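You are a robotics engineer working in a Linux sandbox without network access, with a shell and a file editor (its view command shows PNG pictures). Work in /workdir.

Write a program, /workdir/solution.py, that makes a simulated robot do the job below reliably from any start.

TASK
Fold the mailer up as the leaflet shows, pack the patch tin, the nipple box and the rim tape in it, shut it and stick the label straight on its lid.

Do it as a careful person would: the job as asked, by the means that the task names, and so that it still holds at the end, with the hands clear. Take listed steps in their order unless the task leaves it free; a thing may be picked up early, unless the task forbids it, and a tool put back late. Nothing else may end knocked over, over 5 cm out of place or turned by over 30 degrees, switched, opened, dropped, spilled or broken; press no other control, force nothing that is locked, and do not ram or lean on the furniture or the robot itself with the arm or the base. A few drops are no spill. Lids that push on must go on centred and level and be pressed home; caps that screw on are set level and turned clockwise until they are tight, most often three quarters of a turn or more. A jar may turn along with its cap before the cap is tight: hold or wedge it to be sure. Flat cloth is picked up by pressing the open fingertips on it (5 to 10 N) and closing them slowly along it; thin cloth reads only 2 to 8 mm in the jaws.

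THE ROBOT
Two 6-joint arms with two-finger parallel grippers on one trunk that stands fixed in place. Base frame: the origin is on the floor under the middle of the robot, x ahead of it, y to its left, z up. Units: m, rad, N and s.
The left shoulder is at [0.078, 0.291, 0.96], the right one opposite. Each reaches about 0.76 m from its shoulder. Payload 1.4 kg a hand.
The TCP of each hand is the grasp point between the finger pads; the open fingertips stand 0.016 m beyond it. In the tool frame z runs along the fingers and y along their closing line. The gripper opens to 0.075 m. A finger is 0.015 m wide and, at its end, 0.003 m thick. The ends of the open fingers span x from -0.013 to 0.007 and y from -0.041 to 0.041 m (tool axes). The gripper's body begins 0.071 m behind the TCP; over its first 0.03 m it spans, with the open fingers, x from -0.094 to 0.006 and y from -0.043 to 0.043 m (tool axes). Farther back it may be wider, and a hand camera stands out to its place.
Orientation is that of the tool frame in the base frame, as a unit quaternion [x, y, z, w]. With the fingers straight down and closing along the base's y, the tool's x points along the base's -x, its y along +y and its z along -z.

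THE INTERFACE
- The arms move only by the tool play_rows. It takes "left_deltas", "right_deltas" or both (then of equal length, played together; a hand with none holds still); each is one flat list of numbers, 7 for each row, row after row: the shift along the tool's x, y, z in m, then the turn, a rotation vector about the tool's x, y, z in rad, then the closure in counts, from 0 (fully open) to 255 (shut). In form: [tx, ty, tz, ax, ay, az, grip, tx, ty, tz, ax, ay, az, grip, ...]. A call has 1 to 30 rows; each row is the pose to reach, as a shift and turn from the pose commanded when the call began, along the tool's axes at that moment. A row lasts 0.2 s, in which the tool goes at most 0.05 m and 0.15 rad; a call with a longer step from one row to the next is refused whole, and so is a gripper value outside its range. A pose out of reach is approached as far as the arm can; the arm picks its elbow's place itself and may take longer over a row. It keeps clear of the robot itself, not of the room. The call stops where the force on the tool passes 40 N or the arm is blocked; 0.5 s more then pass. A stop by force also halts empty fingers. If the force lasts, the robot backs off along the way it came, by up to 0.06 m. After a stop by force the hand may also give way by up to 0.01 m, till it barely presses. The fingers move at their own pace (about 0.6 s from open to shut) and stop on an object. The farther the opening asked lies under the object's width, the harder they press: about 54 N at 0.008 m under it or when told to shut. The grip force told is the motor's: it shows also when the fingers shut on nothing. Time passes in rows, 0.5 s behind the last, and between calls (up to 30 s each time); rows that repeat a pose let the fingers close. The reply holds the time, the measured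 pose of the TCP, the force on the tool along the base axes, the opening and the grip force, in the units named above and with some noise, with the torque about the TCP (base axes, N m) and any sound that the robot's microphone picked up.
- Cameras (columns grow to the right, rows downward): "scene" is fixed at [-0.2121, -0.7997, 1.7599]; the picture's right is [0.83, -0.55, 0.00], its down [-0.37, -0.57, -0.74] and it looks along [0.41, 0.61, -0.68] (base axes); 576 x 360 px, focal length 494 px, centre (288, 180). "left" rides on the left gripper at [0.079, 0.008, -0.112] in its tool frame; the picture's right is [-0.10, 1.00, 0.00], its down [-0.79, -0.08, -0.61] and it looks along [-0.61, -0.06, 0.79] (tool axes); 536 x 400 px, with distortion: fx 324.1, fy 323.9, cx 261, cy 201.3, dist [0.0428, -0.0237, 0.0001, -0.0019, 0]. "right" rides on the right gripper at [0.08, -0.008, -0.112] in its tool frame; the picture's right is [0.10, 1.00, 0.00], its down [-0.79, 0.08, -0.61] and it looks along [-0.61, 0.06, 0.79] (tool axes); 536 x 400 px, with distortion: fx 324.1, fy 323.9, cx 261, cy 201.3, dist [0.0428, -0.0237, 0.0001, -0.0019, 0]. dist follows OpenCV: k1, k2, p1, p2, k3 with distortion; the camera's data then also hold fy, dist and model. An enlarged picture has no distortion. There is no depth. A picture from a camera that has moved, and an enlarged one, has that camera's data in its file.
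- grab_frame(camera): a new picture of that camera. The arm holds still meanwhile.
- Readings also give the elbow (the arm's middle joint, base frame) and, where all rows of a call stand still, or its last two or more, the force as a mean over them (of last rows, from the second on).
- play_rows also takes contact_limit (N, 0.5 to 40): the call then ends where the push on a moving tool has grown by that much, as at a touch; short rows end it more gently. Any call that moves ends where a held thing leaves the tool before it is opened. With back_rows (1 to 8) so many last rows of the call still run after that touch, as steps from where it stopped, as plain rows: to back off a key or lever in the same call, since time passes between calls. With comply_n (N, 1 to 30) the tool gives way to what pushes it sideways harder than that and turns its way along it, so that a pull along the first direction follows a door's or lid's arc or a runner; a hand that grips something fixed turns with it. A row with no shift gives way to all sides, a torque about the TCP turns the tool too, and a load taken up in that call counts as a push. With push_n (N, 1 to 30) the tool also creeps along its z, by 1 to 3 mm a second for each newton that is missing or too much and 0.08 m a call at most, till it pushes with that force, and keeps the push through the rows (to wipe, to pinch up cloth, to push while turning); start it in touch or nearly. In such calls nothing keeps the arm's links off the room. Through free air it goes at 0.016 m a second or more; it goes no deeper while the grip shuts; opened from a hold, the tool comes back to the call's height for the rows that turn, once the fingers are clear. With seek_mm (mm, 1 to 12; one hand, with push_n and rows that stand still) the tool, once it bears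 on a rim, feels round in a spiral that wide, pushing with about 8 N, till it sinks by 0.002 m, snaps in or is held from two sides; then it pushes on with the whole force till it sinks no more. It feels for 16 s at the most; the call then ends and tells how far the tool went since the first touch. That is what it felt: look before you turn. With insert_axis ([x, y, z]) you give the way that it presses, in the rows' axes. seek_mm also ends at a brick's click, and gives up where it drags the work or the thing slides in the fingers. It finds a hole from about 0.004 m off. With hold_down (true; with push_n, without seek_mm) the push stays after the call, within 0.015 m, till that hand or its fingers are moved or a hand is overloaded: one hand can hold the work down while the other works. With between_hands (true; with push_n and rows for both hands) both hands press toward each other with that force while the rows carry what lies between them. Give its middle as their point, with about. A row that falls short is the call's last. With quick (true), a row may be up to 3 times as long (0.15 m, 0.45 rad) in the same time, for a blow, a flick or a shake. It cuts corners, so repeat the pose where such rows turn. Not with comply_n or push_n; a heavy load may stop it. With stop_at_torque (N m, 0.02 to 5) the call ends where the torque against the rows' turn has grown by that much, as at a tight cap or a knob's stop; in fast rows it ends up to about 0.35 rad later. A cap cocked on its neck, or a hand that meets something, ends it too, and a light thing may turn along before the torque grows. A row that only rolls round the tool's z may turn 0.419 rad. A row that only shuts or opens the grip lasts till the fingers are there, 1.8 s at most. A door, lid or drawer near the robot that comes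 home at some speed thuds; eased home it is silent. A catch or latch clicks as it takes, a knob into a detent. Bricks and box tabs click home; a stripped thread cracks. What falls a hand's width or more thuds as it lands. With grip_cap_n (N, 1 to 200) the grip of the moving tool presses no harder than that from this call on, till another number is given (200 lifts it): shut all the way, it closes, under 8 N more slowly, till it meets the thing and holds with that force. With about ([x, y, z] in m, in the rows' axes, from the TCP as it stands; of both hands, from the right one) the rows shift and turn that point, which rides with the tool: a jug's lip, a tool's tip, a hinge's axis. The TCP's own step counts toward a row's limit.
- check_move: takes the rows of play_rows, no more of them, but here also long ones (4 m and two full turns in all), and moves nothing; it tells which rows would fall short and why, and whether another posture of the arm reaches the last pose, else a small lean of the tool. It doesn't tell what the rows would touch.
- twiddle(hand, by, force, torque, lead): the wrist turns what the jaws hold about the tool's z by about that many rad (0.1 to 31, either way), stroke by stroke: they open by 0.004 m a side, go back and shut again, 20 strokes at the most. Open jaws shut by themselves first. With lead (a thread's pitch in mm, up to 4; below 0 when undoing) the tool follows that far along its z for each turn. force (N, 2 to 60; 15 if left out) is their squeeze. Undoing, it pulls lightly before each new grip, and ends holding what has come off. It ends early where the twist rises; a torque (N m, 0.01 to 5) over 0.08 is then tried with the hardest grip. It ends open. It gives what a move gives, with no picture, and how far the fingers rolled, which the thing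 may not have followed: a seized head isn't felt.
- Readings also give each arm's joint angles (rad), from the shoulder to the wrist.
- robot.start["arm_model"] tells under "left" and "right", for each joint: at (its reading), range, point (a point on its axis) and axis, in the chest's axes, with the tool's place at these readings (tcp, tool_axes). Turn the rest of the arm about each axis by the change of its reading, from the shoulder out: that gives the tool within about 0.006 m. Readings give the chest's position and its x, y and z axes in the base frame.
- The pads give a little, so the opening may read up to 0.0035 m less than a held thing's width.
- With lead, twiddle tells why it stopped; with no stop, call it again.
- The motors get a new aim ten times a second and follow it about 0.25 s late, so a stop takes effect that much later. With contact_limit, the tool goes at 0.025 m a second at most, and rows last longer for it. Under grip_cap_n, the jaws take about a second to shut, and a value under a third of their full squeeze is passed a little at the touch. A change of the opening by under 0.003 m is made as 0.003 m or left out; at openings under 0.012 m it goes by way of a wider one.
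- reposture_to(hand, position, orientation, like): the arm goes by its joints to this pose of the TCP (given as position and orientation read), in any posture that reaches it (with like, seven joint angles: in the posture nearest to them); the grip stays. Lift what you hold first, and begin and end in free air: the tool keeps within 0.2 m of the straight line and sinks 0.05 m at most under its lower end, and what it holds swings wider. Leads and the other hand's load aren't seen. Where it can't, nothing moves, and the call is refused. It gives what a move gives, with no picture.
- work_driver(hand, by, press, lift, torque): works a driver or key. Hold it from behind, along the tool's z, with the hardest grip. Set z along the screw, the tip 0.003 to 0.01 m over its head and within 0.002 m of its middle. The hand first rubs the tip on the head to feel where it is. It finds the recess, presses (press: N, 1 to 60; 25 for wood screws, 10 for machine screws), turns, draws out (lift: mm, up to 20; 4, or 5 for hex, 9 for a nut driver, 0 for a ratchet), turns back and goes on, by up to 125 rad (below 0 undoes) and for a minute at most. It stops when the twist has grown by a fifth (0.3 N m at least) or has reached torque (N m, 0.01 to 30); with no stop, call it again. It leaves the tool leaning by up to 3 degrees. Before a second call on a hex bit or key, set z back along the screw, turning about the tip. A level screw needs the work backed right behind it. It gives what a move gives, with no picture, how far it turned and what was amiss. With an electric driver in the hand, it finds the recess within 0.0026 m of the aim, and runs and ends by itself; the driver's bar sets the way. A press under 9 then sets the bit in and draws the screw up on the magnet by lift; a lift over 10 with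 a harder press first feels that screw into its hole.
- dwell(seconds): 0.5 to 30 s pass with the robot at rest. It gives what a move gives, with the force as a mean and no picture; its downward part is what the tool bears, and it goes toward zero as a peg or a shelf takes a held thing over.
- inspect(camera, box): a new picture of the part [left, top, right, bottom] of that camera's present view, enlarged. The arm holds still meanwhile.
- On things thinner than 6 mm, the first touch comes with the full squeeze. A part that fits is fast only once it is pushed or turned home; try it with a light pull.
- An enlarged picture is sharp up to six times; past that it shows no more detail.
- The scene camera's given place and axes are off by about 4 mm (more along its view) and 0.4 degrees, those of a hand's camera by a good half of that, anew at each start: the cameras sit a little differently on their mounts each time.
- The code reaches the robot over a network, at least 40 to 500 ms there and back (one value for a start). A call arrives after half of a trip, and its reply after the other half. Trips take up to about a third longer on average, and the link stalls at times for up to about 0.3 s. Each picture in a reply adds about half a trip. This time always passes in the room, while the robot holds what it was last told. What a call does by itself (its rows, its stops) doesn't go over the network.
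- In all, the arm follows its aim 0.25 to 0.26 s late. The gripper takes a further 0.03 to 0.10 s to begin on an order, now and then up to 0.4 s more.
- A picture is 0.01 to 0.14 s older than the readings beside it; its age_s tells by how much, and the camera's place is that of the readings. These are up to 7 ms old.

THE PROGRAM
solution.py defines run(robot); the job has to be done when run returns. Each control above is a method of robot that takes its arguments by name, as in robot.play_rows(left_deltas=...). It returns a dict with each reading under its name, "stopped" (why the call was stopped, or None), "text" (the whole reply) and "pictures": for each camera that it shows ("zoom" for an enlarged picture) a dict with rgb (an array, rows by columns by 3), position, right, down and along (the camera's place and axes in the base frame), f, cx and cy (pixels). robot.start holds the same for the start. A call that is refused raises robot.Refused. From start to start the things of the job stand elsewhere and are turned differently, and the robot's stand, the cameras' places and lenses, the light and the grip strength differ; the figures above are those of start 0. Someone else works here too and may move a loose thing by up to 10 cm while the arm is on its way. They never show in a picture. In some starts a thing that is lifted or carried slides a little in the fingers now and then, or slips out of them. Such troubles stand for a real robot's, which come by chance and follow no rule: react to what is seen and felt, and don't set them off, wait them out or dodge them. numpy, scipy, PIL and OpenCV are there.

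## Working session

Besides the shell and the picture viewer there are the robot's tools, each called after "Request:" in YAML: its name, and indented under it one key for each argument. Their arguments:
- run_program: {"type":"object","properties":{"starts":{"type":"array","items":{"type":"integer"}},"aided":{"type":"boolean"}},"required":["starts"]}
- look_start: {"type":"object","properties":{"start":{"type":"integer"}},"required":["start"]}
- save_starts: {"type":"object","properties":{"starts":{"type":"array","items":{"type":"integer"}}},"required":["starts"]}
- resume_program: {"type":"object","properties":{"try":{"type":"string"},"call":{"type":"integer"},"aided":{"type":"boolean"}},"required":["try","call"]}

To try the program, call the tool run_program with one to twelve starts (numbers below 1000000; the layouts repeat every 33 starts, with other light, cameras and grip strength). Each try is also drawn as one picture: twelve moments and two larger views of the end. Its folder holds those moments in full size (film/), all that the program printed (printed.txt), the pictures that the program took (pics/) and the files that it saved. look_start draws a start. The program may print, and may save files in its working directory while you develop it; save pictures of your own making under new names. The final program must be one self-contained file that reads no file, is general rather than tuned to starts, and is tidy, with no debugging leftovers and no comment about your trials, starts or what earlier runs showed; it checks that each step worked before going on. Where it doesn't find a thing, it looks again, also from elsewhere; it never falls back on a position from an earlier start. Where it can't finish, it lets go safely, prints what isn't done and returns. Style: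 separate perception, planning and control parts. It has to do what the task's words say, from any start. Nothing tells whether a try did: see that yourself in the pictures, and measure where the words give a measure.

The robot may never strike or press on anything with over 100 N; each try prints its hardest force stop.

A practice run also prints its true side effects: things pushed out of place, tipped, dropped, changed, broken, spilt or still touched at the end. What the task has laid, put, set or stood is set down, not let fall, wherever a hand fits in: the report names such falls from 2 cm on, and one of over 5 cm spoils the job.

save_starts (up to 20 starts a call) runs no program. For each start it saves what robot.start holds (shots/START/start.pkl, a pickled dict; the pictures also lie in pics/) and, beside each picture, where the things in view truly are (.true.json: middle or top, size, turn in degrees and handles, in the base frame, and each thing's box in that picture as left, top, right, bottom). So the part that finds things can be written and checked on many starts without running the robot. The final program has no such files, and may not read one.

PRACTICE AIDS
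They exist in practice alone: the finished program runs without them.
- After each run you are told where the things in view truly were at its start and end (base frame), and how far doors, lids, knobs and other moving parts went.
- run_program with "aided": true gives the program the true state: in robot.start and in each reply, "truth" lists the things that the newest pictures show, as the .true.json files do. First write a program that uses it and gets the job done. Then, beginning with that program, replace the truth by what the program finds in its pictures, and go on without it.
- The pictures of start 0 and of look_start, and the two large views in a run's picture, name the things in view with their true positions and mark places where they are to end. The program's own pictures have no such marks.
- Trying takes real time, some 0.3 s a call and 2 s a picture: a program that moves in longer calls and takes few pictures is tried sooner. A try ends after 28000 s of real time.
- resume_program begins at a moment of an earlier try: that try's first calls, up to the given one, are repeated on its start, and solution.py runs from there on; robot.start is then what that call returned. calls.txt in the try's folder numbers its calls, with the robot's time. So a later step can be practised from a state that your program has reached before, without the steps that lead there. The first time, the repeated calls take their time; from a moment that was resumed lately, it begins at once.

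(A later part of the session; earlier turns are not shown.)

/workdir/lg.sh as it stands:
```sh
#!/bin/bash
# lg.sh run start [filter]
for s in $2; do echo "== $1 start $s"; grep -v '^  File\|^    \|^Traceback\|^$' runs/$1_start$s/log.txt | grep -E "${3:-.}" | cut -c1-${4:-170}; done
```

```bash
cd /workdir && cat p/i_strokes.py
```

```text
class Strokes:
    """Candidates for one piece of work by one hand: the same stations, each with its stage of the work,
    the opening and the mailer's shape there, but with other hand poses."""

    def __init__(self, touched, cost=0.0):
        self.touched, self.cost = touched, cost
        self.stations = []

    def add(self, stage, T, opening, shape):
        self.stations.append((stage, T, opening, shape))

    def clearances(self, space, arm, other, floor):
        """Each candidate's least clearance; one that falls under the floor is not followed further."""
        least = np.where(self.cost + np.zeros(len(self.stations[0][1])) < 1, 1.0, -1.0)
        for _, T, opening, shape in self.stations[::4] + self.stations[2::4] + self.stations[1::2]:
            alive = least > floor
            least[~alive] -= 0.001
            if alive.any():
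                touched, card = shape.parted(self.touched)
                points = np.vstack([space.fixed(), card[card[:, 2] > space.table + 0.005]])
                least[alive] = np.minimum(least[alive], space.margin(arm, T[alive], opening, points, touched, other))
        return least


class Stroke:
    """The candidate that was picked."""

    def __init__(self, arm, strokes, index, room, worth):
        self.arm, self.room, self.worth, self.panel, self.hold = arm, room, worth, strokes.touched[0], None
        self.stages, poses, self.openings, self.shapes = zip(*strokes.stations)
        self.poses = np.array([T[index] for T in poses])

    def __getitem__(self, stage):
        return self.poses[[name == stage for name in self.stages]]

    def shapes_in(self, stage):
        return [shape for name, shape in zip(self.stages, self.shapes) if name == stage]

    def opening(self, stage):
        return self.openings[self.stages.index(stage)]

    def swept(self, *stages):
        """Points that the arm passes, in these stages or in all."""
        stations = zip(self.stages, self.arm.solve(self.poses), self.openings)
        return thinned(np.vstack([arm_points(self.arm, q, opening) for name, q, opening in stations if name in (stages or [name])]), 0.02)


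def search(space, arm, make, bounds, other=None):
    """The stroke with the most room for its cost that `make` gives for values within the bounds.
    `other` are the points that the other arm takes up, if it is at work."""
    random, (low, high) = np.random.default_rng(0), np.array(bounds, float).T
    x, floor = random.uniform(low, high, (700, len(low))), -0.004
    for spread in (0.12, 0.06, 0.03, 0.0):
        strokes = make(*x.T)
        room = strokes.clearances(space, arm, other, floor)
        worth = np.minimum(room, 0.016) - strokes.cost + np.minimum(room - 0.006, 0) * 3
        order = np.argsort(-worth)
        stroke, floor = Stroke(arm, strokes, order[0], room[order[0]], worth[order[0]]), max(floor, min(room[order[:6]].min() - 0.002, 0.006))
        stroke.x, stroke.strokes, stroke.index = x[order[0]], strokes, order[0]  # dev
        if room.max() < -0.045:
            break
        x = x[np.tile(order[:6], 20)]
        x[6:] = np.clip(x[6:] + spread * (high - low) * random.normal(size=x[6:].shape), low, high)
    return stroke


def course(mailer, *changes, step=12):
    """The shapes on the mailer's way through the changes of its angles."""
    shapes = [mailer]
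    for change in changes:
        start = shapes[-1]
        count = int(np.ceil(max(abs(value - start[name]) for name, value in change.items()) / step))
        shapes += [start.bent({name: start[name] + (value - start[name]) * k / count for name, value in change.items()})
                   for k in range(1, count + 1)]
    return shapes


def thinned(points, cell):
    return points[np.unique(np.round(points / cell).astype(int), axis=0, return_index=True)[1]]


def clasp(x, z, slant, flip):
    """The tool in a panel's frame, with the tips at (x, z) on both faces; it comes in over the free end,
    slanted toward the panel's z by so many degrees. The sign of `flip` tells which way round it is."""
    back = vec(cosd(slant), 0, sind(slant))
    R = axes(-back, np.where(flip < 0, -1, 1)[..., None] * np.cross(back, EY))
    return pose(vec(x, 0, z) - R @ TIP, R)


def prod(x, y, tilt, aside, z, slant, flip):
    """The tool in a crease's frame, closing across the crease. A point at the fingers' ends, `aside` of their middle,
    is at (x, y, z), and the tool stands like a panel that is folded by `tilt`."""
    return shift(x, y, 0) @ turn(EZ, tilt) @ shift(5.5 * MM * np.abs(sind(slant)), -aside, 0) @ clasp(0, z, slant, flip)


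def tilted(mailer, right, back, roll):
    """Tool orientations that lean by so many degrees to the mailer's right and back."""
    return mailer.T[:3, :3] @ leaning(np.hypot(right, back), np.degrees(np.arctan2(back, right)), roll)


def free_edge(name):
    return 69 * MM if kind(name) == "inner" else PANELS[name].length


def pinches(mailer, name, lift, z, slant, flip):
    """One fingertip stands by the crease of a lying panel, the other at its free edge, and the hand rolls over the first."""
    length = free_edge(name) * cosd(mailer[name])
    span = min(OPEN, length + 3 * MM)
    level, C = 90 - np.degrees(CARD / span), mailer.crease(name)
    strokes = Strokes([name], np.abs(slant) * 0.0004 + np.abs(z) * 0.02 + (name == "front") * (np.abs(z) < 0.026))
    stations = [("in", 0.006, 0.02 + free_edge(name) * sind(mailer[name] + 12), 0), ("down", 0.006, 0, 0), ("down", 0, 0, 0)]
    stations += [("roll", 0, 0, roll) for roll in np.linspace(0, lift, 5)] + [("out", 0.006, 0.04, lift)]
    for stage, x, y, roll in stations:
        T = C @ prod(length - span + x, CARD / 2 + y, level + roll, span / 2, z, slant, flip)
        strokes.add(stage, T, span, mailer.bent({name: mailer[name] + roll}))
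    return strokes


def turnings(mailer, name, ahead, there, back, along, slant, flip, depth=0.022):
    """The jaws go over a panel's cut edge (so far along it), shut, lead the card through the shapes `there` and `back`,
    and leave. They come in turned `ahead` of the panel, so that its edge lies on one finger and its face under the other."""
    index = np.flatnonzero((RIM_PANEL == list(PANELS).index(name)) & (RIM_CREASE < 0))
    index = index[(along * (len(index) - 1)).astype(int)]
    rim, outward, way = RIM_POINT[index][:, [0, 2]], RIM_OUTWARD[index][:, [0, 2]], vec(cosd(slant), sind(slant))
    tips = rim - depth * way
    pad = [tips + up * way + across * way[:, ::-1] * [1, -1] for up in (-0.004, 0.6 * depth) for across in (-0.008, 0.008)]
    good = (dot(way, outward) > 0.45) & inside(PANELS[name].shape, np.array(pad)).all(0) & (tips[:, 0] > 0.018)
    strokes, grip, edge = Strokes([name], 1.0 * ~good), clasp(*tips.T, slant, flip), rim[:, 0]
    opening = 0.018 + depth * np.tan(np.radians(abs(ahead))) if ahead else 0.03
    T = mailer.frame(name) @ shift(edge) @ turn(EZ, ahead) @ shift(-edge, (edge - tips[:, 0]) * np.tan(np.radians(ahead)) / 2) @ grip
    strokes.add("in", T @ shift(z=-depth - 0.015), opening, mailer)
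    strokes.add("over", T, opening, mailer)
    for stage, shape in [("there", shape) for shape in there] + [("back", shape) for shape in back]:
        T = shape.frame(name) @ grip
        strokes.add(stage, T, CARD, shape)
    strokes.add("open", T, 0.036, shape)
    strokes.add("out", T @ shift(z=-depth - 0.015), 0.036, shape)
    return strokes


def against(F, outline, T, opening=0.0):
    """The poses T, shifted square to a panel till a finger just touches its outer face;
    also the fingers' points in the panel's frame, with a height of -1 where they are beside it."""
    up, side, share = grid(np.arange(0, 0.06, 0.004), SIDES, (0, 0.5, 1))
    across = side * (opening / 2 + 0.003 + np.maximum(0.17 * up, 0.33 * up - 0.0045))
    local = apply(inv(F) @ T, vec(0.0065 - share * (0.011 + up), across, TIP[2] - up))
    local[..., 1] = np.where(inside(outline, local[..., [0, 2]]), local[..., 1], -1)
    depth = np.maximum(local[..., 1].max(-1), -0.003) + CARD / 2
    return pose(-depth[:, None] * F[..., :3, 1]) @ T, local - (depth[:, None, None] - CARD / 2) * EY


def sweeps(shapes, name, reaches, z, *leans, foot=None):
    """The shut fingers go behind a panel, push on its outer face through the shapes and let it spring back.
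    The leans are the tool's (to the right, to the back, roll) at first, and their change on the way. Where it leans over
    the panel, the fingers bear on the free edge. Where the panel stands on a wall that could give way, they slide down
    to that wall's `foot`, which draws the wall shut."""
    first, change, length = np.array(leans[:3]), np.array(leans[3:]), PANELS[name].length
    strokes = Strokes([name], norm(change.T) * 0.00003 + (name == "front") * (np.abs(z) < 0.026))
    stations = [("there", *pair) for pair in zip(np.linspace(0, 1, len(shapes)), shapes)]
    stations += [("back", *station[1:]) for station in stations[-2::-1] if station[2][name] > sprung(shapes[-1][name]) - 22]
    for stage, share, shape in stations:
        F, R, reach = shape.frame(name), tilted(shape, *(first + share * change)), np.interp(share, (0, 0.6, 1), reaches)
        back = -R[..., 2] @ F[:3, :3]
        ahead = np.degrees(np.arctan2(back[:, 1], back[:, 0])).clip(0) * (foot is None)
        strokes.cost = strokes.cost + 0.00003 * ahead + (ahead > 70)
        if foot is not None:
            height = np.interp(shape[name], (0, 65, 125), (0.012, 0.02, 0.004)) if stage == "there" else 0.005
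            z = foot - np.sign(foot) * (height + np.abs(R[:, 2, :2]) @ [0.0055, 0.003])
        F = F @ shift(length) @ turn(EZ, ahead) @ shift(-length)
        T, fingers = against(F, PANELS[name].shape, pose(place(F, vec(reach, 0, z)) - R @ TIP, R))
        if foot is not None and stage == "there":
            above = np.abs(fingers[..., 2] - z[:, None])
            lever = np.where(fingers[..., 1] > -0.002 - 0.1 * above, above / fingers[..., 0].clip(0.005), 0).max(1)
            strokes.cost = strokes.cost + 0.02 * (lever * max(-cosd(shape[name]), 0.4) - 0.25).clip(0)
        if not share:
            under = pose(-0.009 * F[:, :3, 1]) @ T
            strokes.add("in", pose((length - reach + 0.012) * F[:, :3, 0]) @ under, 0.0, shape)
            strokes.add("under", under, 0.0, shape)
        strokes.add(stage, T, 0.0, shape)
    return strokes


def rolled(side, outer, over):
    """The angles of a side wall whose top and inner wall are bent over by so much together."""
    return {("outer", side): outer, ("top", side): over / 2, ("inner", side): over / 2}


def tipped(mailer, side, angle=7):
    """The mailer raised at one side, about the other side's lower edge."""
    edge = shift(-side * PANELS["base"].length)
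    changes = {("outer", -side): max(angle, mailer["outer", -side]), ("outer", side): -3}
    return mailer.bent(changes, mailer.T @ edge @ turn(EY, -side * angle) @ inv(edge))


def outer_face(mailer, C, name, reach):
    """Where a panel's outer face is, so far from its crease, in the cross-section that a crease's frame C has."""
    return place(inv(C) @ mailer.frame(name), [reach, -CARD / 2, 0])[:2]


def rolls(mailer, side, z, slant, flip):
    """The shut fingers go under the side panel, lift the inner wall and carry it over the outer wall. On the way they open,
    so that one comes to stand behind the outer wall; then they go down to the tabs and close the two walls on each other.
    A side panel that lies on the table is first raised by tipping the mailer."""
    name, C = ("inner", side), mailer.crease(("outer", side))
    strokes = Strokes([name] + [(part, side) for part in ("top", "outer", "front ear", "back ear")], np.abs(slant) * 0.0001 + np.abs(z) * 0.05)
    raised, bent = mailer["outer", side], mailer["top", side] + mailer[name]

    def add(stage, corner, tilt, opening, aside, shape):
        strokes.add(stage, C @ prod(*corner, tilt, aside, z, slant, flip), opening, shape)

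    def face(shape, reach):
        return outer_face(shape, C, name, reach)

    if raised < 25:
        start = tipped(mailer, side) if face(mailer, free_edge(name))[1] < 0.025 else mailer
        edge = face(start, free_edge(name))
        add("in", (edge[0] + 0.012, 0.008), 52, 0.0, 0.003, start)
        add("under", (edge[0] - 0.3 * edge[1] - 0.012, 0.008), 52, 0.0, 0.003, start)
    for outer, over in ((14, 8), (22, 22), (32, 38), (45, 52), (58, 62), (70, 70), (80, 80), (87, 95)):
        over = max(over, min(bent, 110))
        shape, tilt, opening = mailer.bent(rolled(side, outer, over)), np.interp(outer, (30, 70), (52, 62)), np.interp(outer, (45, 68), (0, 0.05))
        way = max(outer + over, tilt + 10)
        corner = face(shape, free_edge(name)) - 0.036 * vec(cosd(way), sind(way))
        if outer > min(raised, 80) - 13:
            if not strokes.stations:
                add("in", corner + 0.045 * vec(cosd(tilt), sind(tilt)), tilt, opening, opening / 2 + 0.003, mailer)
            add("lift" if outer < 20 else "over", corner, tilt, opening, opening / 2 + 0.003, shape)
    for over, reach, tilt in ((115, 0.034, 64), (135, 0.038, 70), (148, 0.048, 80), (156, 0.065, 89), (178, 0.06, 90)):
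        shape = mailer.bent(rolled(side, 90, over))
        corner = face(shape, reach)
        opening = (CARD / 2 - corner[0]) / sind(tilt)
        add("over" if over < 170 else "home", corner, tilt, opening, opening / 2, shape)
    strokes.add("out", shift(z=0.075) @ strokes.stations[-1][1], 0.024, shape)
    return strokes


def crimps(mailer, name, z, slant, flip, angle=160):
    """The open jaws come from the side, behind a wing. One finger pushes it forward and over, till the other stands
    behind the lid; then they close the wing on the lid as far as the angle."""
    C, strokes = mailer.crease(name), Strokes([name, "lid", "flap"], np.abs(z) * 0.1)
    for fold in [mailer[name] - 12] + [fold for fold in (60, 82, 104, 124, 143, angle) if fold > mailer[name]]:
        x, y = outer_face(mailer.bent({name: fold}), C, name, 0.043)
        opening = y + CARD / 2 + np.interp(fold, (40, 104, 130), (0.025, 0.007, 0))
        T = C @ prod(x, y, 0, opening / 2 + 0.003 * (fold < 90), z, slant, flip)
        if not strokes.stations:
            strokes.add("in", T @ shift(z=-0.04), opening, mailer)
        strokes.add("over", T, opening, mailer.bent({name: max(fold, mailer[name])}))
    strokes.add("out", T @ shift(z=-0.085), 0.058, mailer.bent({name: sprung(angle) - 3}))
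    return strokes


def tucks(mailer, z, slant, flip):
    """One fingertip leads the creased flap down and the lid with it, till the other comes to bear on the lid. Together they
    take the flap in behind the front wall. Then the first lets go and the second pushes the lid shut."""
    C, strokes = mailer.crease("lid"), Strokes(["lid", "flap"], np.abs(z) * 0.2 + np.abs(slant) * 0.0002)
    for lid, flap, tilt in ((0, 0, 0), (12, 68, 0), (20, 84, 0), (27, 100, -3), (33, 117, -5), (49, 117, 11), (65, 117, 27)):
        shape = mailer.bent({"lid": max(lid, mailer["lid"]), "flap": max(flap, mailer["flap"])})
< truncated lines 260-336 >
...in ("outer", "top", "inner", "front ear", "back ear")]
    strokes = Strokes(touched, np.abs(slant) * 0.0001 + ((np.abs(z) < 0.028) if single else (np.abs(z) > 0.04)))
    grip = shift(y=0 if single else PANELS["top", 1].length / 2) @ clasp(0.048, z, slant, flip)
    strokes.add("in", mailer.frame(wall) @ shift(0.04) @ grip, 0.036, mailer)
    strokes.add("over", mailer.frame(wall) @ grip, 0.036, mailer)
    for shape in shapes:
        strokes.add("there", shape.frame(wall) @ grip, 0.01, shape)
    strokes.add("out", shape.frame(wall) @ shift(0.04) @ grip, 0.036, shape)
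    return strokes


def presses(shapes, x, y, way, slant, flip, opening=0.07):
    """Both open fingertips come down on card that lies flat, either side of (x, y), and stay on it through the shapes."""
    lying = [name for name in PANELS if all(abs(shape[crease]) < 3 for shape in shapes for crease in lineage(name))]
    spot = shift(x, y, CARD / 2) @ turn(EZ, way)
    soles = apply(spot, grid((-0.045, -0.033, 0.033, 0.045), (-0.012, 0.012), [0]).T)
    borne = np.any([inside(PANELS[name].shape, apply(inv(PANELS[name].flat), soles)[..., [0, 2]]) for name in lying], 0).all(1)
    local = spot @ turn(EX, 90) @ prod(0, 0, 90, 0, 0, slant, flip)
    strokes = Strokes(["base"], ~borne + 0.03 * np.hypot(x, y) + np.abs(slant) * 0.0002)
    strokes.add("in", shift(z=0.04) @ shapes[0].T @ local, opening, shapes[0])
    for shape in shapes:
        strokes.add("down", shape.T @ local, opening, shape)
    return strokes


def holds(shapes, line, x, y, *rest):
    """Presses that keep the mailer in place; the nearer to the line of a push (a point and a way), the better."""
    strokes = presses(shapes, x, y, *rest)
    if line:
        strokes.cost = strokes.cost + 0.1 * np.abs(np.cross(vec(x, y, 0) - line[0], line[1])[:, 2])
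    return strokes


class Slide:
    """Plans how the mailer slides over the table between the things. A place is (x, y, heading)."""

    def __init__(self, mailer, space):
        self.things = cKDTree(space.fixed())
        self.shape = thinned(mailer.bent({}, np.eye(4)).points(), 0.02)
        self.start, self.height = np.r_[mailer.T[:2, 3], heading(mailer.T)], mailer.T[2, 3]
        self.nearest = space.front + (0.045 if mailer["front"] > 60 else 0.06)

    def poses(self, places):
        return shift(places[..., 0], places[..., 1], self.height) @ turn(EZ, places[..., 2])

    def lack(self, places, points, wanted=0.02):
        """How much clearance points in the mailer's frame lack at each place."""
        return (wanted - self.things.query(apply(self.poses(places), points), distance_upper_bound=wanted)[0].min(-1, initial=1)).clip(0)

    def places(self, wish, hands):
        """Free places, those nearest to the wish first; `hands` are the points that the hands will pass at the wished one."""
        places = wish + grid(np.arange(-3, 8) * 0.015, np.arange(-9, 10) * 0.02, np.arange(-7, 8) * 4).T
        places, hands = places[places[:, 0] > self.nearest], apply(inv(self.poses(wish)), hands[hands[:, 2] < self.height + 0.13])
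        cost = (((places - wish) / [0.02, 0.04, 8]) ** 2).sum(1) + (self.lack(places, self.shape) / 0.006) ** 4
        return places[np.argsort(cost + (self.lack(places, hands) / 0.004) ** 2)]

    def way(self, goal):
        """Poses from the start to the goal."""
        vias = (self.start + goal) / 2 + grid(np.arange(-3, 4) * 0.02, np.arange(-4, 5) * 0.02, np.arange(-2, 3) * 12).T
        ways = np.concatenate([np.linspace(self.start, vias, 6, False, axis=1), np.linspace(vias, goal, 7, axis=1)], 1)
        length = norm(np.diff(ways, axis=1) * [1, 1, 0.004]).sum(1)
        return self.poses(ways[np.argmin(length + 1000 * (self.lack(ways, self.shape) ** 2).mean(1) + (vias[:, 0] < self.nearest))])


def first(results):
    return next((result for result in results if result), None)


FLIP = (-1, 1)
BACK_EARS, FRONT_EARS = ([(name, -side) for side in SIDES] for name in ("back ear", "front ear"))


class Planner:
    """Finds a stroke for each piece of work on a given mailer; None where there is none."""

    def __init__(self, space, arms):
        self.space, self.arms, self.need = space, arms, 0.004

    def own(self, name):
        """The arm on a side panel's side, or both for a panel in the middle."""
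        return self.arms if isinstance(name, str) else [arm for arm in self.arms if arm.sign == -name[1]]

    def alone(self, makers, bounds, arms=None, other=None):
        found = [search(self.space, arm, make, bounds, other) for make in makers for arm in arms or self.arms]
        return max((stroke for stroke in found if stroke.room > self.need), key=lambda stroke: stroke.worth, default=None)

    def with_hold(self, makers, bounds, arms, pushes=False):
        """A stroke, and in its `hold` a press by the other hand that keeps the mailer in place meanwhile."""
        found = []
        for stroke in filter(None, (self.alone(makers, bounds, [arm]) for arm in arms)):
            tips = place(inv(stroke.shapes[0].T) @ stroke.poses, TIP)
            line = (tips[2], unit((tips[2] - tips[1]) * [1, 1, 0])) if pushes else None
            stroke.hold = self.alone([partial(holds, stroke.shapes[::3], line)], [(-0.19, 0.19), (-0.06, 0.12), (0, 180), (-45, 45), FLIP],
                                     [arm for arm in self.arms if arm is not stroke.arm], stroke.swept())
            found += [stroke] if stroke.hold else []
        return max(found, key=lambda stroke: stroke.worth + stroke.hold.worth, default=None)

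    def shove(self, mailer, way):
        return self.alone([partial(presses, [mailer.bent({}, T) for T in way])], [(-0.04, 0.04), (-0.015, 0.015), (0, 180), (-45, 45), FLIP])

    def pinch(self, mailer, name):
        half = 0.065 if name == "front" else 0.008 if kind(name) == "inner" else 0.012
        return first(self.alone([partial(pinches, mailer, name, lift)], [(-half, half), (-most, most), FLIP], self.own(name))
                     for most, lift in ((10, 55), (10, 45), (20, 45)))

    def front_sweep(self, mailer):
        return self.with_hold([partial(sweeps, course(mailer, {"front": 149}), "front", [0.054] * 3)],
                              [(-0.06, 0.06), (-25, 25), (-35, 0), (-180, 180), (0, 0), (-10, 25), (0, 0)], self.arms, True)

    def leads(self, mailer, name, ways):
        """Each way is an angle ahead and the changes there and back."""
        makers = []
        for ahead, there, back in ways:
            shapes = course(mailer.bent({name: mailer[name] + ahead}), *there)
            makers.append(partial(turnings, mailer, name, ahead, shapes, course(shapes[-1], *back)))
        return self.alone(makers, [(0, 1), (-100, 100), FLIP], self.own(name))

    def carry(self, mailer, way):
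        """Slides the mailer along by its front wall."""
        shapes = [mailer.bent({"front": 90}, T) for T in way]
        return self.alone([partial(turnings, mailer, "front", 0, shapes, shapes[-1:])], [(0, 1), (-45, 45), FLIP])

    def back_lift(self, mailer, ear):
        """Leads the back wall up by its ear."""
        return first(self.leads(mailer, ear, [(20, [{"back": top, ear: last}], [{"back": 0.55 * top - 3}]) for last in (35, 55)])
                     for top in (92, 80, 70, 60) if 0.5 * top > mailer["back"] + 7)

    def back_fold(self, mailer, ear):
        """Leads the back wall on, far past upright; its ear is bent straight so that it passes over the side panel."""
        there = [{"back": 95, ear: 5}, {"back": 146, ear: -20}]
        return self.leads(mailer, ear, [(ahead, there, [{"back": 84, ear: 0}]) for ahead in (-min(20, mailer[ear]), 0)])

    def front_start(self, mailer):
        """The pinch of the front wall, if the sweep can follow it."""
        return self.front_sweep(mailer.bent({"front": 25})) and self.pinch(mailer, "front")

    def back_start(self, mailer):
        """The pinch of a back ear by which the back wall can then be raised and folded."""
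        return first(self.back_fold(mailer.bent({"back": 45, ear: 31}), ear) and self.back_lift(mailer.bent({ear: 21}), ear)
                     and self.pinch(mailer, ear) for ear in BACK_EARS)

    def ear_sweep(self, mailer, ear):
        low = min(PANELS[ear].low, PANELS[ear].high, key=lambda z: place(mailer.frame(ear), z * EZ)[2])
        shapes, side = course(mailer, {ear: 65}, {ear: 145, PANELS[ear].parent: 89}), ear[1]
        return self.with_hold([partial(sweeps, shapes, ear, (0.04, 0.036, 0.042), foot=low + np.sign(low) * 0.0035)],
                              [(0, 0), sorted((0, 50 * side)), (-45, 30), (-180, 180), sorted((-45 * side, 20 * side)), (-50, 30), (-90, 90)],
                              self.own(ear))

    def roll(self, mailer, side):
        """The roll of a side wall. The other hand holds the finished wall; or else the wall that leans out more, upright."""
        ear, wall = ("back ear", -side), ("outer", -side) if mailer["inner", -side] > 80 else "front"
        by_ear = wall == "front" and mailer["back"] < min(84, mailer["front"])
        upright = mailer.bent({"back": 92} if by_ear else {wall: 90})
        shapes = [upright, tipped(upright, side), upright.bent(rolled(side, 90, 180))]
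        make, bounds = ((partial(turnings, mailer, ear, 0, shapes, shapes[-1:]), [(0, 1), (-130, 130), FLIP]) if by_ear else
                        (partial(grips, mailer, wall, shapes), [(-0.07, 0.07), (-45, 45), FLIP]))
        return self.paired(partial(self.alone, [partial(rolls, upright, side)], [(-0.03, 0.03), (-40, 40), FLIP], self.own(("outer", side))),
                           partial(self.alone, [make], bounds, self.own(ear)))

    @staticmethod
    def paired(work, hold):
        """A stroke and its hold, each found with the other in mind."""
        found = []
        for holding in (hold(), None):
            stroke = work(holding and holding.swept("there"))
            if stroke:
                stroke.hold = hold(stroke.swept())
                found += [stroke] if stroke.hold else []
        return max(found, key=lambda stroke: stroke.worth + stroke.hold.worth, default=None)

    def braced(self, mailer, work, arm):
        """The stroke that `work` finds for an arm, while the other hand holds the finished box by a wall."""
        helper, = (other for other in self.arms if other is not arm)
        walls = [partial(grips, mailer, wall, [mailer.bent({wall: 90})]) for wall in ("front", ("outer", -helper.sign))]
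        return self.paired(partial(work, [arm]), partial(self.alone, walls, [(-0.07, 0.07), (-50, 50), FLIP], [helper]))

    def wing_fold(self, mailer, wing):
        shapes = course(mailer, {wing: 96})
        make = partial(turnings, mailer, wing, 0, shapes, course(shapes[-1], {wing: 52}))
        return self.braced(mailer, partial(self.alone, [make], [(0, 1), (-100, 100), FLIP]), *self.own(wing))

    def crimp(self, mailer, wing):
        work = partial(self.alone, [partial(crimps, mailer, wing)], [(-0.015, 0.015), (-60, 60), FLIP])
        return self.braced(mailer, work, *self.own(wing))

    def flap_fold(self, mailer):
        """The lid is leaned back meanwhile, so that the wrist can follow."""
        shapes = course(mailer, {"flap": 106, "lid": -20})
        make = partial(turnings, mailer, "flap", 0, shapes, course(shapes[-1], {"flap": 58, "lid": 0}))
        return first(self.braced(mailer, partial(self.alone, [make], [(0, 1), (-75, 75), FLIP]), arm) for arm in self.arms)

    def tuck(self, mailer):
        return self.alone([partial(tucks, mailer)], [(-0.03, 0.03), (-35, 35), FLIP])

    def last_tuck(self, mailer, label):
        """The tuck, if the label can be put on after it."""
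        stroke = self.tuck(mailer)
        return stroke and self.labelling(mailer.bent(SHUT), label) and stroke

    def without(self, *names):
        """A planner that does not mind these things."""
        space = Space(self.space.table)
        space.things = {name: points for name, points in self.space.things.items() if name not in names}
        planner = Planner(space, self.arms)
        planner.need = self.need
        return planner

    def move_spare(self, mailer, spare, goal, spins):
        bounds = [(0, 360), (0, 0) if spare.round else (-0.008, 0.008), (0, 55), (-12, 12), (-13, 13)]
        return self.without(spare.name).alone([partial(carries, mailer, spare, goal, spins)], bounds)

    def pack(self, mailer, spare):
        """The lid gives way easily, so the hand may graze it."""
        return self.move_spare(mailer.bent({"lid": mailer["lid"] - 7}), spare, mailer.T @ spare.slot, (spare.spin, spare.spin + 180))

    def turn_spare(self, mailer, spare, later):
        """Sets a spare down on a free spot from which it can be packed once the mailer is at the later place."""
        foot = min((arm.linkage.foot for arm in self.arms), key=lambda foot: norm(foot - spare.T[:3, 3]))
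        things = cKDTree(np.vstack([self.without(spare.name).space.fixed(), mailer.points(), later.points()])[:, :2])
        spots = grid(np.arange(0.27, 0.5, 0.015), np.arange(-0.48, 0.49, 0.015), [spare.T[2, 3]]).T
        spots = thinned(spots[things.query(spots[:, :2])[0] > 0.05], 0.06)
        for spot in spots[np.argsort(np.abs(norm((spots - foot)[:, :2]) - 0.34) + 0.3 * norm(spots - spare.T[:3, 3]))[:6]]:
            for angle in (0, 35, -35, 70, -70):
                moved_spare = copy.copy(spare)
                moved_spare.T = pose(spot, axes(EZ, spot - foot)) @ turn(EZ, angle + 90 - spare.spin)
                stroke = self.pack(later, moved_spare) and first(
                    self.move_spare(mailer, spare, moved_spare.T @ turn(EZ, spin), (spin % 180, spin % 180 + 180)) for spin in (90, 270, 0, 180))
                if stroke:
                    return stroke
        raise NoRoom(f"the hands cannot get at the {spare.name}")

    def labelling(self, mailer, label):
        """Taking and laying the label; its hold is the other hand's press on the laid label's far side."""
        bounds = [(0, 90), (0.011, 0.02), (0.006, 0.016), (0, 50), (0, 40), (0, 55), (0, 40), FLIP]
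        for side in (-1, 1):
            stroke = self.alone([partial(labellings, mailer, label, side)], bounds)
            if stroke:
                make = partial(taps, mailer, label_place(mailer), [(-side * THIRD[0], 0)], 0.012)
                helper = [arm for arm in self.arms if arm is not stroke.arm]
                stroke.side, stroke.hold = side, self.alone([make], [(50, 130), (-50, 50), FLIP], helper, stroke.swept("open", "out"))
                if stroke.hold:
                    return stroke
        return None

    def rubbing(self, mailer, label):
        """Taps all over the laid label, from its middle row outward."""
        spots = grid(np.array([0, 1, -1]) * THIRD[1], np.array(SIDES) * THIRD[0] / 2).T[:, ::-1]
        return self.alone([partial(taps, mailer, label, spots, 0.03)], [(0, 0), (-50, 50), FLIP])
```

```bash
cd /workdir && cat p/j_job.py p/e_rig.py p/z_run.py
```

```text
# ---------------------------------------------------------------- the job

class Bench:
    """What is known of the bench, and the moves and looks that all steps share."""

    def __init__(self, robot):
        self.rig = Rig(robot)
        self.eyes = Eyes(self.rig)
        self.space = Space(TABLE)
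        self.planner = Planner(self.space, self.rig.arms)
        self.mailer = self.label = self.holder = None
        self.firm, self.spares = {}, spares()

    def others(self, arm):
        other = self.rig.other(arm)
        return arm_points(other, other.aim_q, other.opening)

    def obstacles(self):
        return np.vstack([self.space.fixed()] + ([self.mailer.points()] if self.mailer else []))

    def go(self, arm, T, opening=None):
        """Takes a hand through free air to a pose."""
        legs = self.space.route(arm, arm.solve(T), max(arm.opening, opening or 0), self.obstacles(), self.others(arm))
        self.rig.swing(arm, legs, opening)

    def rest(self, arm, high=False):
        """Takes a hand out of the way: high up, or to where it sees the mailer."""
        eye = self.eyes.wide.T[:3, 3]
        T = rest_pose(arm, eye, MIDDLE) if high else watch_pose(self.space, arm, eye, self.mailer)
        distance, angle = gap(arm.aim, T)
        if distance > 0.03 or angle > 0.1:
            self.go(arm, T)
        if arm.opening < 0.045:
            self.rig.grip(arm, OPEN)

    def rest_both(self, high=False):
        for arm in sorted(self.rig.arms, key=lambda arm: arm.aim[2, 3] + arm.sign * arm.aim[1, 3]):
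            self.rest(arm, high)

    def track(self):
        views = [self.eyes.scene(self.mailer.points(), 0.04)] + [self.eyes.hand(arm) for arm in self.rig.arms]
        return Track(self.mailer, views, self.firm)

    def look(self, *worked):
        """Measures the mailer anew; `worked` are the creases that were bent since the last look."""
        lost = False
        for _ in range(4):
            self.rest_both(lost)
            track, guess = self.track(), self.mailer
            mailer = track.shape(CREASES if lost else worked)
            lost = track.share(PANELS) < 0.33
            if not lost:
                self.mailer = mailer
                if gap(mailer.T, guess.T)[0] < 0.035:
                    return
        raise Trouble("the mailer is lost from sight")

    def confirm(self):
        """Makes sure that the mailer still lies where it was seen."""
        distance, angle = gap(self.track().fit.mailer.T, self.mailer.T)
        if distance > 0.012 or angle > 0.12:
            raise Trouble("the mailer has been moved")

    def seek_blank(self):
        """The flat blank as the scene camera sees it, and that view. Failing its own, a hand's view tells it where to look."""
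        for arm in (None, *self.rig.arms):
            blank = Mailer(find_blank(self.eyes.hand(arm) if arm else self.eyes.scene(MIDDLE, 0.04)))
            wide = self.eyes.scene(blank.points(), 0.04)
            fit = Fit(blank, [wide], doubts(0.03, 4), (25, 16, 10, 6, 4, 3, 2, 2))
            if fit.found.sum() > 0.4 * fit.expected.sum():
                return fit.mailer, wide
        raise Trouble("the mailer's blank is not in sight")

    def calibrate(self, blank):
        """Finds both arms' errors from how the hands see the blank in many postures; gives the blank's true pose."""
        arms, T = self.rig.arms, blank.T
        sightings, fingertips = {arm: [] for arm in arms}, {}
        for arm in arms:
            tips = []
            for viewpoint in survey_poses(self.space, arm, blank.T, self.others(arm), 7):
                self.go(arm, viewpoint, OPEN)
                view = self.eyes.hand(arm)
                seen = sight_blank(view, blank.bent({}, T), len(sightings[arm]) < 3)
                tips.append(sight_fingertips(view, arm.mount))
                fingertips[arm] = np.ma.median(np.ma.masked_invalid(tips), 0).filled(np.nan)
                if seen:
                    sightings[arm].append((view, *seen))
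                    T = adjust(arms, sightings, fingertips, T)
            self.rest(arm, True)
        return T if all(len(found) > 3 for found in sightings.values()) else None

    def survey(self):
        """Finds the blank and, from how the cameras see it, the errors of both arms and of the scene camera."""
        self.rest_both(True)
        blank, _ = self.seek_blank()
        for _ in range(3):
            before, T = blank.T, self.calibrate(blank)
            blank, wide = self.seek_blank()
            if T is not None and gap(before, blank.T)[0] < 0.004:
                self.mailer = Mailer(T)
                self.space.front = self.mailer.points()[:, 0].min()
                return self.eyes.correct_scene(wide, Fit(self.mailer, [wide], doubts(), (20, 14, 9, 6, 4, 3, 2, 2)).cameras[0])
            for arm in self.rig.arms:
                arm.errors = arm.usual_errors()
        raise Trouble("the hands' cameras do not make the blank out")

    def scout(self):
        """Looks over both sides of the table for the spares, the label and what else must not be touched."""
        views, found = [], {name: [] for name in PATTERNS}
        for arm in self.rig.arms:
            middle = vec(0.44, 0.35 * arm.sign, TABLE)
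            side = [self.eyes.scene(middle + grid((-0.24, 0.24), (-0.27, 0.27), (0, 0.1)).T)]
            for y in (0.24, 0.4, 0.58):
                self.go(arm, scout_pose(self.space, arm, vec(0.42, y * arm.sign, TABLE), self.obstacles(), self.others(arm)), OPEN)
                side.append(self.eyes.hand(arm))
            self.rest(arm, True)
            for (name, pattern), view in itertools.product(PATTERNS.items(), side):
                T, score = pattern.find([view], pattern.area(middle, (0.24, 0.28)))
                found[name] += [(score + (view is not side[0]), T)] * int(score > SURE)
            views += side
        self.scouted = views  # dev
        for name, candidates in found.items():
            print("scout", name, [(T[:2, 3] * 1000, round(float(score), 2)) for score, T in candidates])  # dev
            if candidates:
                self.note(name, max(candidates, key=lambda pair: pair[0])[1])
        row, driver = [spare.T[:3, 3] for spare in self.spares.values() if spare.T is not None], find_driver(views)
        if len(row) > 1:
            self.space.things["tray"] = tray_points(np.array(row))
        if driver is not None:
            self.space.things["driver"] = driver_points(driver)

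    def note(self, name, top):
        """Takes note of where the top of a spare or the label was seen."""
        if name == "label":
            self.label, self.space.things["feeder"] = top, feeder_points(top)
        else:
            self.spares[name].lies(top)
            self.space.things[name] = self.spares[name].points()

    def overlook(self, target, slant=(0, 0), arm=None):
        """The view of a hand that goes above the target."""
        arm = arm or max(self.rig.arms, key=lambda arm: arm.sign * target[1])
        if self.holder is None:
            self.rest(self.rig.other(arm))
        self.go(arm, overlook_pose(self.space, arm, target, slant, self.obstacles(), self.others(arm)), OPEN)
        return self.eyes.hand(arm)

    def haunts(self, pattern, last):
        """Where to look for a thing: where it was, where the scene camera suggests, in the mailer, and all over the table."""
        if last is not None:
            yield last[:3, 3]
        self.rest_both(high=True)
        yield pattern.find([self.eyes.scene()], pattern.area((0.45, 0), (0.27, 0.6)))[0][:3, 3]
        yield self.mailer.T[:3, 3]
        yield from grid((0.3, 0.52), (-0.4, -0.15, 0.15, 0.4), [TABLE]).T

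    def locate(self, name, last):
        """Finds a spare or the label from close above; as shiny things glare, from more than one side if need be."""
        pattern = PATTERNS[name]
        for spot in self.haunts(pattern, last):
            for slant in ((0, 0), (0.35, 0), (0.1, 0.3), (0.1, -0.3)):
                view = self.overlook(vec(*spot[:2], pattern.height), slant)
                view.hide(self.mailer.raised(), 0.002)
                T, score = pattern.find([view], pattern.area(spot, 0.16))
                keepview(view, "locate"); print("locate", name, T[:2, 3] * 1000, "%.0f %.2f" % (heading(T), score))  # dev
                if score > SURE and norm((T[:3, 3] - spot)[:2]) < 0.05:
                    return self.note(name, T)
                spot = T[:3, 3] if score > SURE else spot
        raise Trouble(f"the {name} is not in sight")

# ---------------------------------------------------------------- control

ROW = 0.2


class Rig:
    """Moves both arms along paths of true hand poses."""

    def __init__(self, robot):
        self.robot = robot
        self.left, self.right = self.arms = [Arm(side, robot.start) for side in ("left", "right")]
        self.sounds = []

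    def other(self, arm):
        return self.right if arm is self.left else self.left

    def take(self, reply):
        for arm in self.arms:
            arm.read(reply)
        self.sounds += [sound for line in reply["text"].splitlines() if line.startswith("heard:") for sound in line[6:].split(",")]
        return reply["stopped"] or ("out of reach" if "short by" in reply["text"] else None)

    @staticmethod
    def paced(arm, stations, speed, spin):
        """Rows of motor angles from the first station through the others, at an even pace."""
        q = np.vstack(stations)
        q = np.vstack([np.linspace(a, b, 1 + int(np.abs(b - a).max() / 0.04), endpoint=False) for a, b in zip(q, q[1:])] + [q[-1]])
        T = arm.linkage.forward(q)[0]
        distance, angle = gap(T[:-1], T[1:])
        cost = np.maximum.reduce([distance / speed, angle / spin, np.abs(np.diff(q, axis=0)).max(1) / 0.9, 0 * angle + 1e-6])
        clock = np.r_[0, np.cumsum(cost)]
        ticks = np.linspace(0, clock[-1], 1 + int(np.ceil(clock[-1] / ROW)))[1:]
        return np.stack([np.interp(ticks, clock, joint) for joint in q.T], 1)

    def play(self, tracks, openings=None, **options):
        """Plays rows of motor angles for one arm or both."""
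        count = max(len(track) for track in tracks.values())
        for first in range(0, count, 30):
            rows, played, index = {}, {}, np.arange(first, min(count, first + 30))
            for arm, track in tracks.items():
                q = np.asarray(track)[np.minimum(index, len(track) - 1)]
                opening = np.atleast_1d((openings or {}).get(arm, arm.opening))
                opening = np.clip(opening[np.minimum(index, len(opening) - 1)], 0, OPEN)
                steps = untwist(inv(arm.linkage.forward(arm.aim_q)[0]) @ arm.linkage.forward(q)[0])
                rows[arm.side + "_deltas"] = np.c_[steps, 255 * (1 - opening / OPEN)].ravel().tolist()
                played[arm] = q, float(opening[-1])
            stopped = self.take(self.robot.play_rows(**rows, **options))
            for arm, (q, opening) in played.items():
                arm.aim_q, arm.opening = arm.q if stopped else q[-1], opening
                arm.trail += list(q[:np.abs(q - arm.q).max(1).argmin()] if stopped else q)
            if stopped and "contact_limit" in options:
                return
            if stopped:
                raise Trouble(stopped)

    def rows(self, arm, stations, speed=0.08, spin=0.6):
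        """Rows that take the hand along straight lines through the poses."""
        T = np.concatenate([arm.aim[None], np.reshape(stations, (-1, 4, 4))])
        distance, angle = gap(T[:-1], T[1:])
        counts = 1 + np.maximum(distance / 0.015, angle / 0.08).astype(int)
        q = arm.solve(np.concatenate([blend(a, b, np.arange(1, n + 1) / n) for a, b, n in zip(T, T[1:], counts)]))
        if arm.linkage.room(q[-1]) < -0.1 or arm.linkage.room(q).min() < -0.15:
            raise Trouble(f"the {arm.side} hand cannot reach {np.round(T[-1, :3, 3], 3)}")
        return self.paced(arm, [arm.aim_q, q], speed, spin)

    def move(self, arm, *stations, speed=0.08, spin=0.6, opening=None, **options):
        rows = self.rows(arm, np.concatenate([np.reshape(T, (-1, 4, 4)) for T in stations]), speed, spin)
        return self.play({arm: rows}, None if opening is None else {arm: opening}, **options)

    def trim(self, arm, T, within=0.001):
        """Makes up for what the soft joints leave between the hand and the pose; gives that allowance."""
        for _ in range(3):
            miss = arm.solve(T) - arm.q
            if norm(place(arm.at, TIP) - place(T, TIP)) < within and gap(arm.at, T)[1] < 0.02:
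                break
            self.play({arm: [arm.aim_q + 0.8 * miss]})
        return arm.aim @ inv(T)

    def swing(self, arm, legs, opening=None):
        """Goes by the joints along a route's legs, fast only on the middle one; the fingers move on that one too."""
        rows, openings, arm.trail = [arm.aim_q], [], [arm.aim_q]
        for leg, speed, width in zip(legs, (0.06, 0.2, 0.05), (None, opening, opening)):
            if np.abs(np.array(leg) - rows[-1]).max() > 1e-6 or leg is legs[1]:
                rows += list(self.paced(arm, [rows[-1], *leg], speed, 0.68))
                openings += [arm.opening if width is None else width] * (len(rows) - 1 - len(openings))
        self.play({arm: rows[1:]}, {arm: openings})

    def retreat(self, arm, length=0.06):
        """Goes back by so much along the way that the hand came."""
        if arm.trail:
            way = np.array(arm.trail[::-1])
            far = np.flatnonzero(gap(arm.true(way), arm.at)[0] > length)
            self.play({arm: self.paced(arm, [arm.aim_q, way[:far[0] + 1 if len(far) else None]], 0.06, 0.5)})

    def grip(self, arm, opening, **options):
        return self.play({arm: [arm.aim_q]}, {arm: opening}, **options)

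    def wait(self, seconds):
        self.take(self.robot.dwell(seconds=seconds))



def run(robot):
    job = Job(robot)
    steps = [("find the things", job.survey), ("find the things", job.scout), ("raise the front wall", job.raise_front),
             ("raise the back wall", job.raise_back), ("turn the ears in", job.turn_ears_in), ("roll the side walls", job.roll_sides),
             ("pack the spares", job.pack), ("fold the wings and the flap", job.crease_lid), ("shut the lid", job.shut),
             ("stick the label on", job.stick_label)]
    for index, (_, step) in enumerate(steps):
        try:
            step()
        except (Trouble, robot.Refused) as trouble:
            print(f"Stopped: {trouble}. Not done: {', '.join(dict.fromkeys(name for name, _ in steps[index:]))}.")
            break
    with contextlib.suppress(Trouble, robot.Refused):
        job.let_go()
        job.rest_both(high=True)
```

```bash
cd /workdir && ./lg.sh 072 "0" . 200
```

```text
== 072 start 0
misfit 1.13
scout rim tape [(array([ 460.2, -272.9]), 0.56), (array([ 465.3, -279.8]), 1.64), (array([ 466.5, -279.3]), 1.63)]
scout nipple box []
scout patch tin []
scout label [(array([371.4, 485.6]), 0.73), (array([372.4, 488.4]), 1.81)]
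driver [430. 620. 730.] 2.2574074
[57] t=104 s1: at 390.2,165.5,22.9  0.91 
== raise_front
pinch left front [0.042, -0.015, 0.596] room 16  
  [70] wait: true front=45 at 379.0,169.9,23.7 
  [71] stopped: stopped in row 2 (left hand): the held thing left the tool; the commanded pose is now the measured one
TROUBLE stopped in row 2 (left hand): the held thing left the tool; the commanded pose is now the measured one
[77] t=138 s3: at 383.1,164.0,22.7 front=15 0.86 
sweep right front [-0.052, 21, -24, -27, 0.0, -3, 0.0] room 17 | left base [0.054, 0.12, 46, -2, 0.91] room 23 
  [88] wait: true front=141 feR=-10 at 373.7,169.1,23.4 
[97] t=176 s5: at 384.8,165.3,22.7 front=82 0.89 
== raise_back
lead left front [0.245, 22, 0.026] room 22  at 330.0,30.0,0.0 
[114] t=202 s6: at 333.2,34.0,1.2 front=82 0.87 
pinch left beL [-0.012, -9, -0.578] room 16  
  [127] wait: true front=82 beL=45 at 324.6,36.8,1.9 
[134] t=232 s8: at 333.6,33.7,1.0 front=83 beL=20 0.85 
lead left beL [0.643, 16, -0.689] room 7  
  [144] wait: true front=82 back=78 beL=53 at 325.8,35.0,3.2 
[152] t=262 s10: at 330.2,31.2,4.2 front=82 back=36 lid=4 flap=-7 beL=28 0.79 
lead left front [0.745, 12, 0.01] room 42  at 330.0,10.0,8.0 
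[167] t=305 s11: at 327.9,17.1,8.3 front=83 back=34 lid=4 flap=-7 beL=28 0.81 
lead left front [0.245, 22, 0.026] room 22  at 315.0,10.0,8.0 
[182] t=350 s12: at 317.9,13.3,8.8 front=82 back=34 lid=4 flap=-5 beL=28 0.82 
lead left beL [0.695, 48, 0.502] room 4  
  [195] wait: true front=82 back=144 beL=-20 at 308.8,12.0,9.9 
[204] t=392 s14: at 319.7,12.0,8.8 front=80 back=83 beR=-7 0.86 
== turn_ears_in
sweep left beL [0.0, -33, -22, -52, -3, -6, 16] room 9 | right base [0.142, 0.002, 84, 16, -0.881] room 18 
  [214] wait: true back=79 beR=-6 beL=144 at 310.0,12.8,9.6 
[223] t=432 s16: at 320.0,12.5,9.0 front=80 back=82 beR=-8 beL=85 0.86 
sweep right beR [0.0, 38, -27, -118, -18, 7, -57] room 11 | left base [-0.17, -0.011, 45, -2, 0.326] room 16 
  [235] wait: true front=82 back=81 beR=141 beL=81 at 309.6,13.5,9.5 
[244] t=470 s18: at 319.5,12.1,8.7 front=80 back=83 beR=82 beL=85 0.86 
lead left front [0.245, 22, 0.026] room 22  at 370.0,20.0,0.0 
[262] t=496 s19: at 366.1,20.2,-0.4 front=81 back=78 beR=82 beL=85 0.83 
sweep left feL [0.0, -38, -23, -30, 4, 25, 26] room 9 | right base [0.082, -0.012, 0.0, 16, 0.276] room 16 
  [272] wait: true front=80 back=77 beR=78 feL=138 beL=80 at 356.5,22.6,0.4 
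[281] t=531 s21: at 366.2,20.2,-0.4 front=80 back=78 lid=-3 beR=82 feL=83 beL=85 0.77 
sweep right feR [0.0, 34, -8, -180, 2, 8, 22] room 10 | left base [-0.157, -0.001, 52, -1, 0.309] room 17 
  [292] wait: true front=78 feR=146 beR=78 feL=77 beL=80 at 356.8,22.6,0.5 
[301] t=569 s23: at 365.9,20.2,-0.4 front=76 back=78 lid=-4 feR=86 beR=82 iR=-3 feL=83 beL=85 0.78 WRONG feL=77
== roll_sides
roll right iR [0.028, 7, 0.468] room 16 | left front [0.033, 45, 0.091] room 16 at 365.9,20.2,-0.4 
  [328] before: true front=90 back=75 feR=90 beR=90 oR=90 tR=49 iR=104 feL=77 beL=80 at 358.8,28.4,1.2 
  [336] home: true front=90 back=79 feR=90 beR=90 oR=90 tR=57 iR=123 feL=77 beL=80 at 358.4,24.6,0.4 
[348] t=635 s26: at 370.8,19.5,-0.3 front=81 back=81 feR=80 beR=76 oR=52 tR=52 iR=54 feL=82 beL=85 0.64 WRONG tR=33 iR=73
roll right iR [0.024, 10, 0.741] room 15 | left front [0.045, 37, 0.881] room 13 
  [366] stopped: stopped in row 1 (right hand): the force on the tool passed its limit at 40 N (the readings are from after the stop); the commanded pose is now the measured one
TROUBLE stopped in row 1 (right hand): the force on the tool passed its limit at 40 N (the readings are from after the stop); the commanded pose is now the measured one
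[375] t=672 s27: at 371.9,42.6,0.3 front=81 back=81 lid=-4 flap=5 feR=78 beR=73 oR=40 tR=44 iR=48 feL=82 beL=85 0.66 WRONG iR=28 tR=65
roll right iR [0.026, 20, 0.476] room 14 | left beL [0.763, 40, -0.41] room 15 
  [398] stopped: stopped in row 2 (right hand): the force on the tool passed its limit at 44 N (the readings are from after the stop); the commanded pose is now the measured one
TROUBLE stopped in row 2 (right hand): the force on the tool passed its limit at 44 N (the readings are from after the stop); the commanded pose is now the measured one
[413] t=721 s28: at 387.1,75.3,-1.9 front=82 back=80 feR=70 beR=81 oR=28 tR=32 iR=35 feL=82 beL=85 0.64 WRONG iR=3 tR=53
roll right iR [0.025, 21, 0.255] room 13 | left beL [0.76, 39, -0.964] room 15 
  [440] before: true front=80 back=90 feR=84 beR=77 oR=11 feL=77 beL=82 at 390.9,83.7,3.9 
  [448] home: true front=77 back=91 feR=87 beR=77 oR=9 tR=54 feL=77 beL=85 at 388.3,88.7,2.2 
[460] t=783 s31: at 402.2,80.2,-1.1 front=80 back=82 lid=-3 feR=77 beR=80 oR=17 tR=30 iR=28 feL=82 beL=85 0.73 WRONG iR=3 tR=54
, name); getattr(b, name)(); builtins.print(name, end=" ")
<run_path>.Trouble: a side wall does not click home (stopped in row 2 (right hand): the force on the tool passed its limit at 44 N (the readings are from after the stop); the commanded pose is now the
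```

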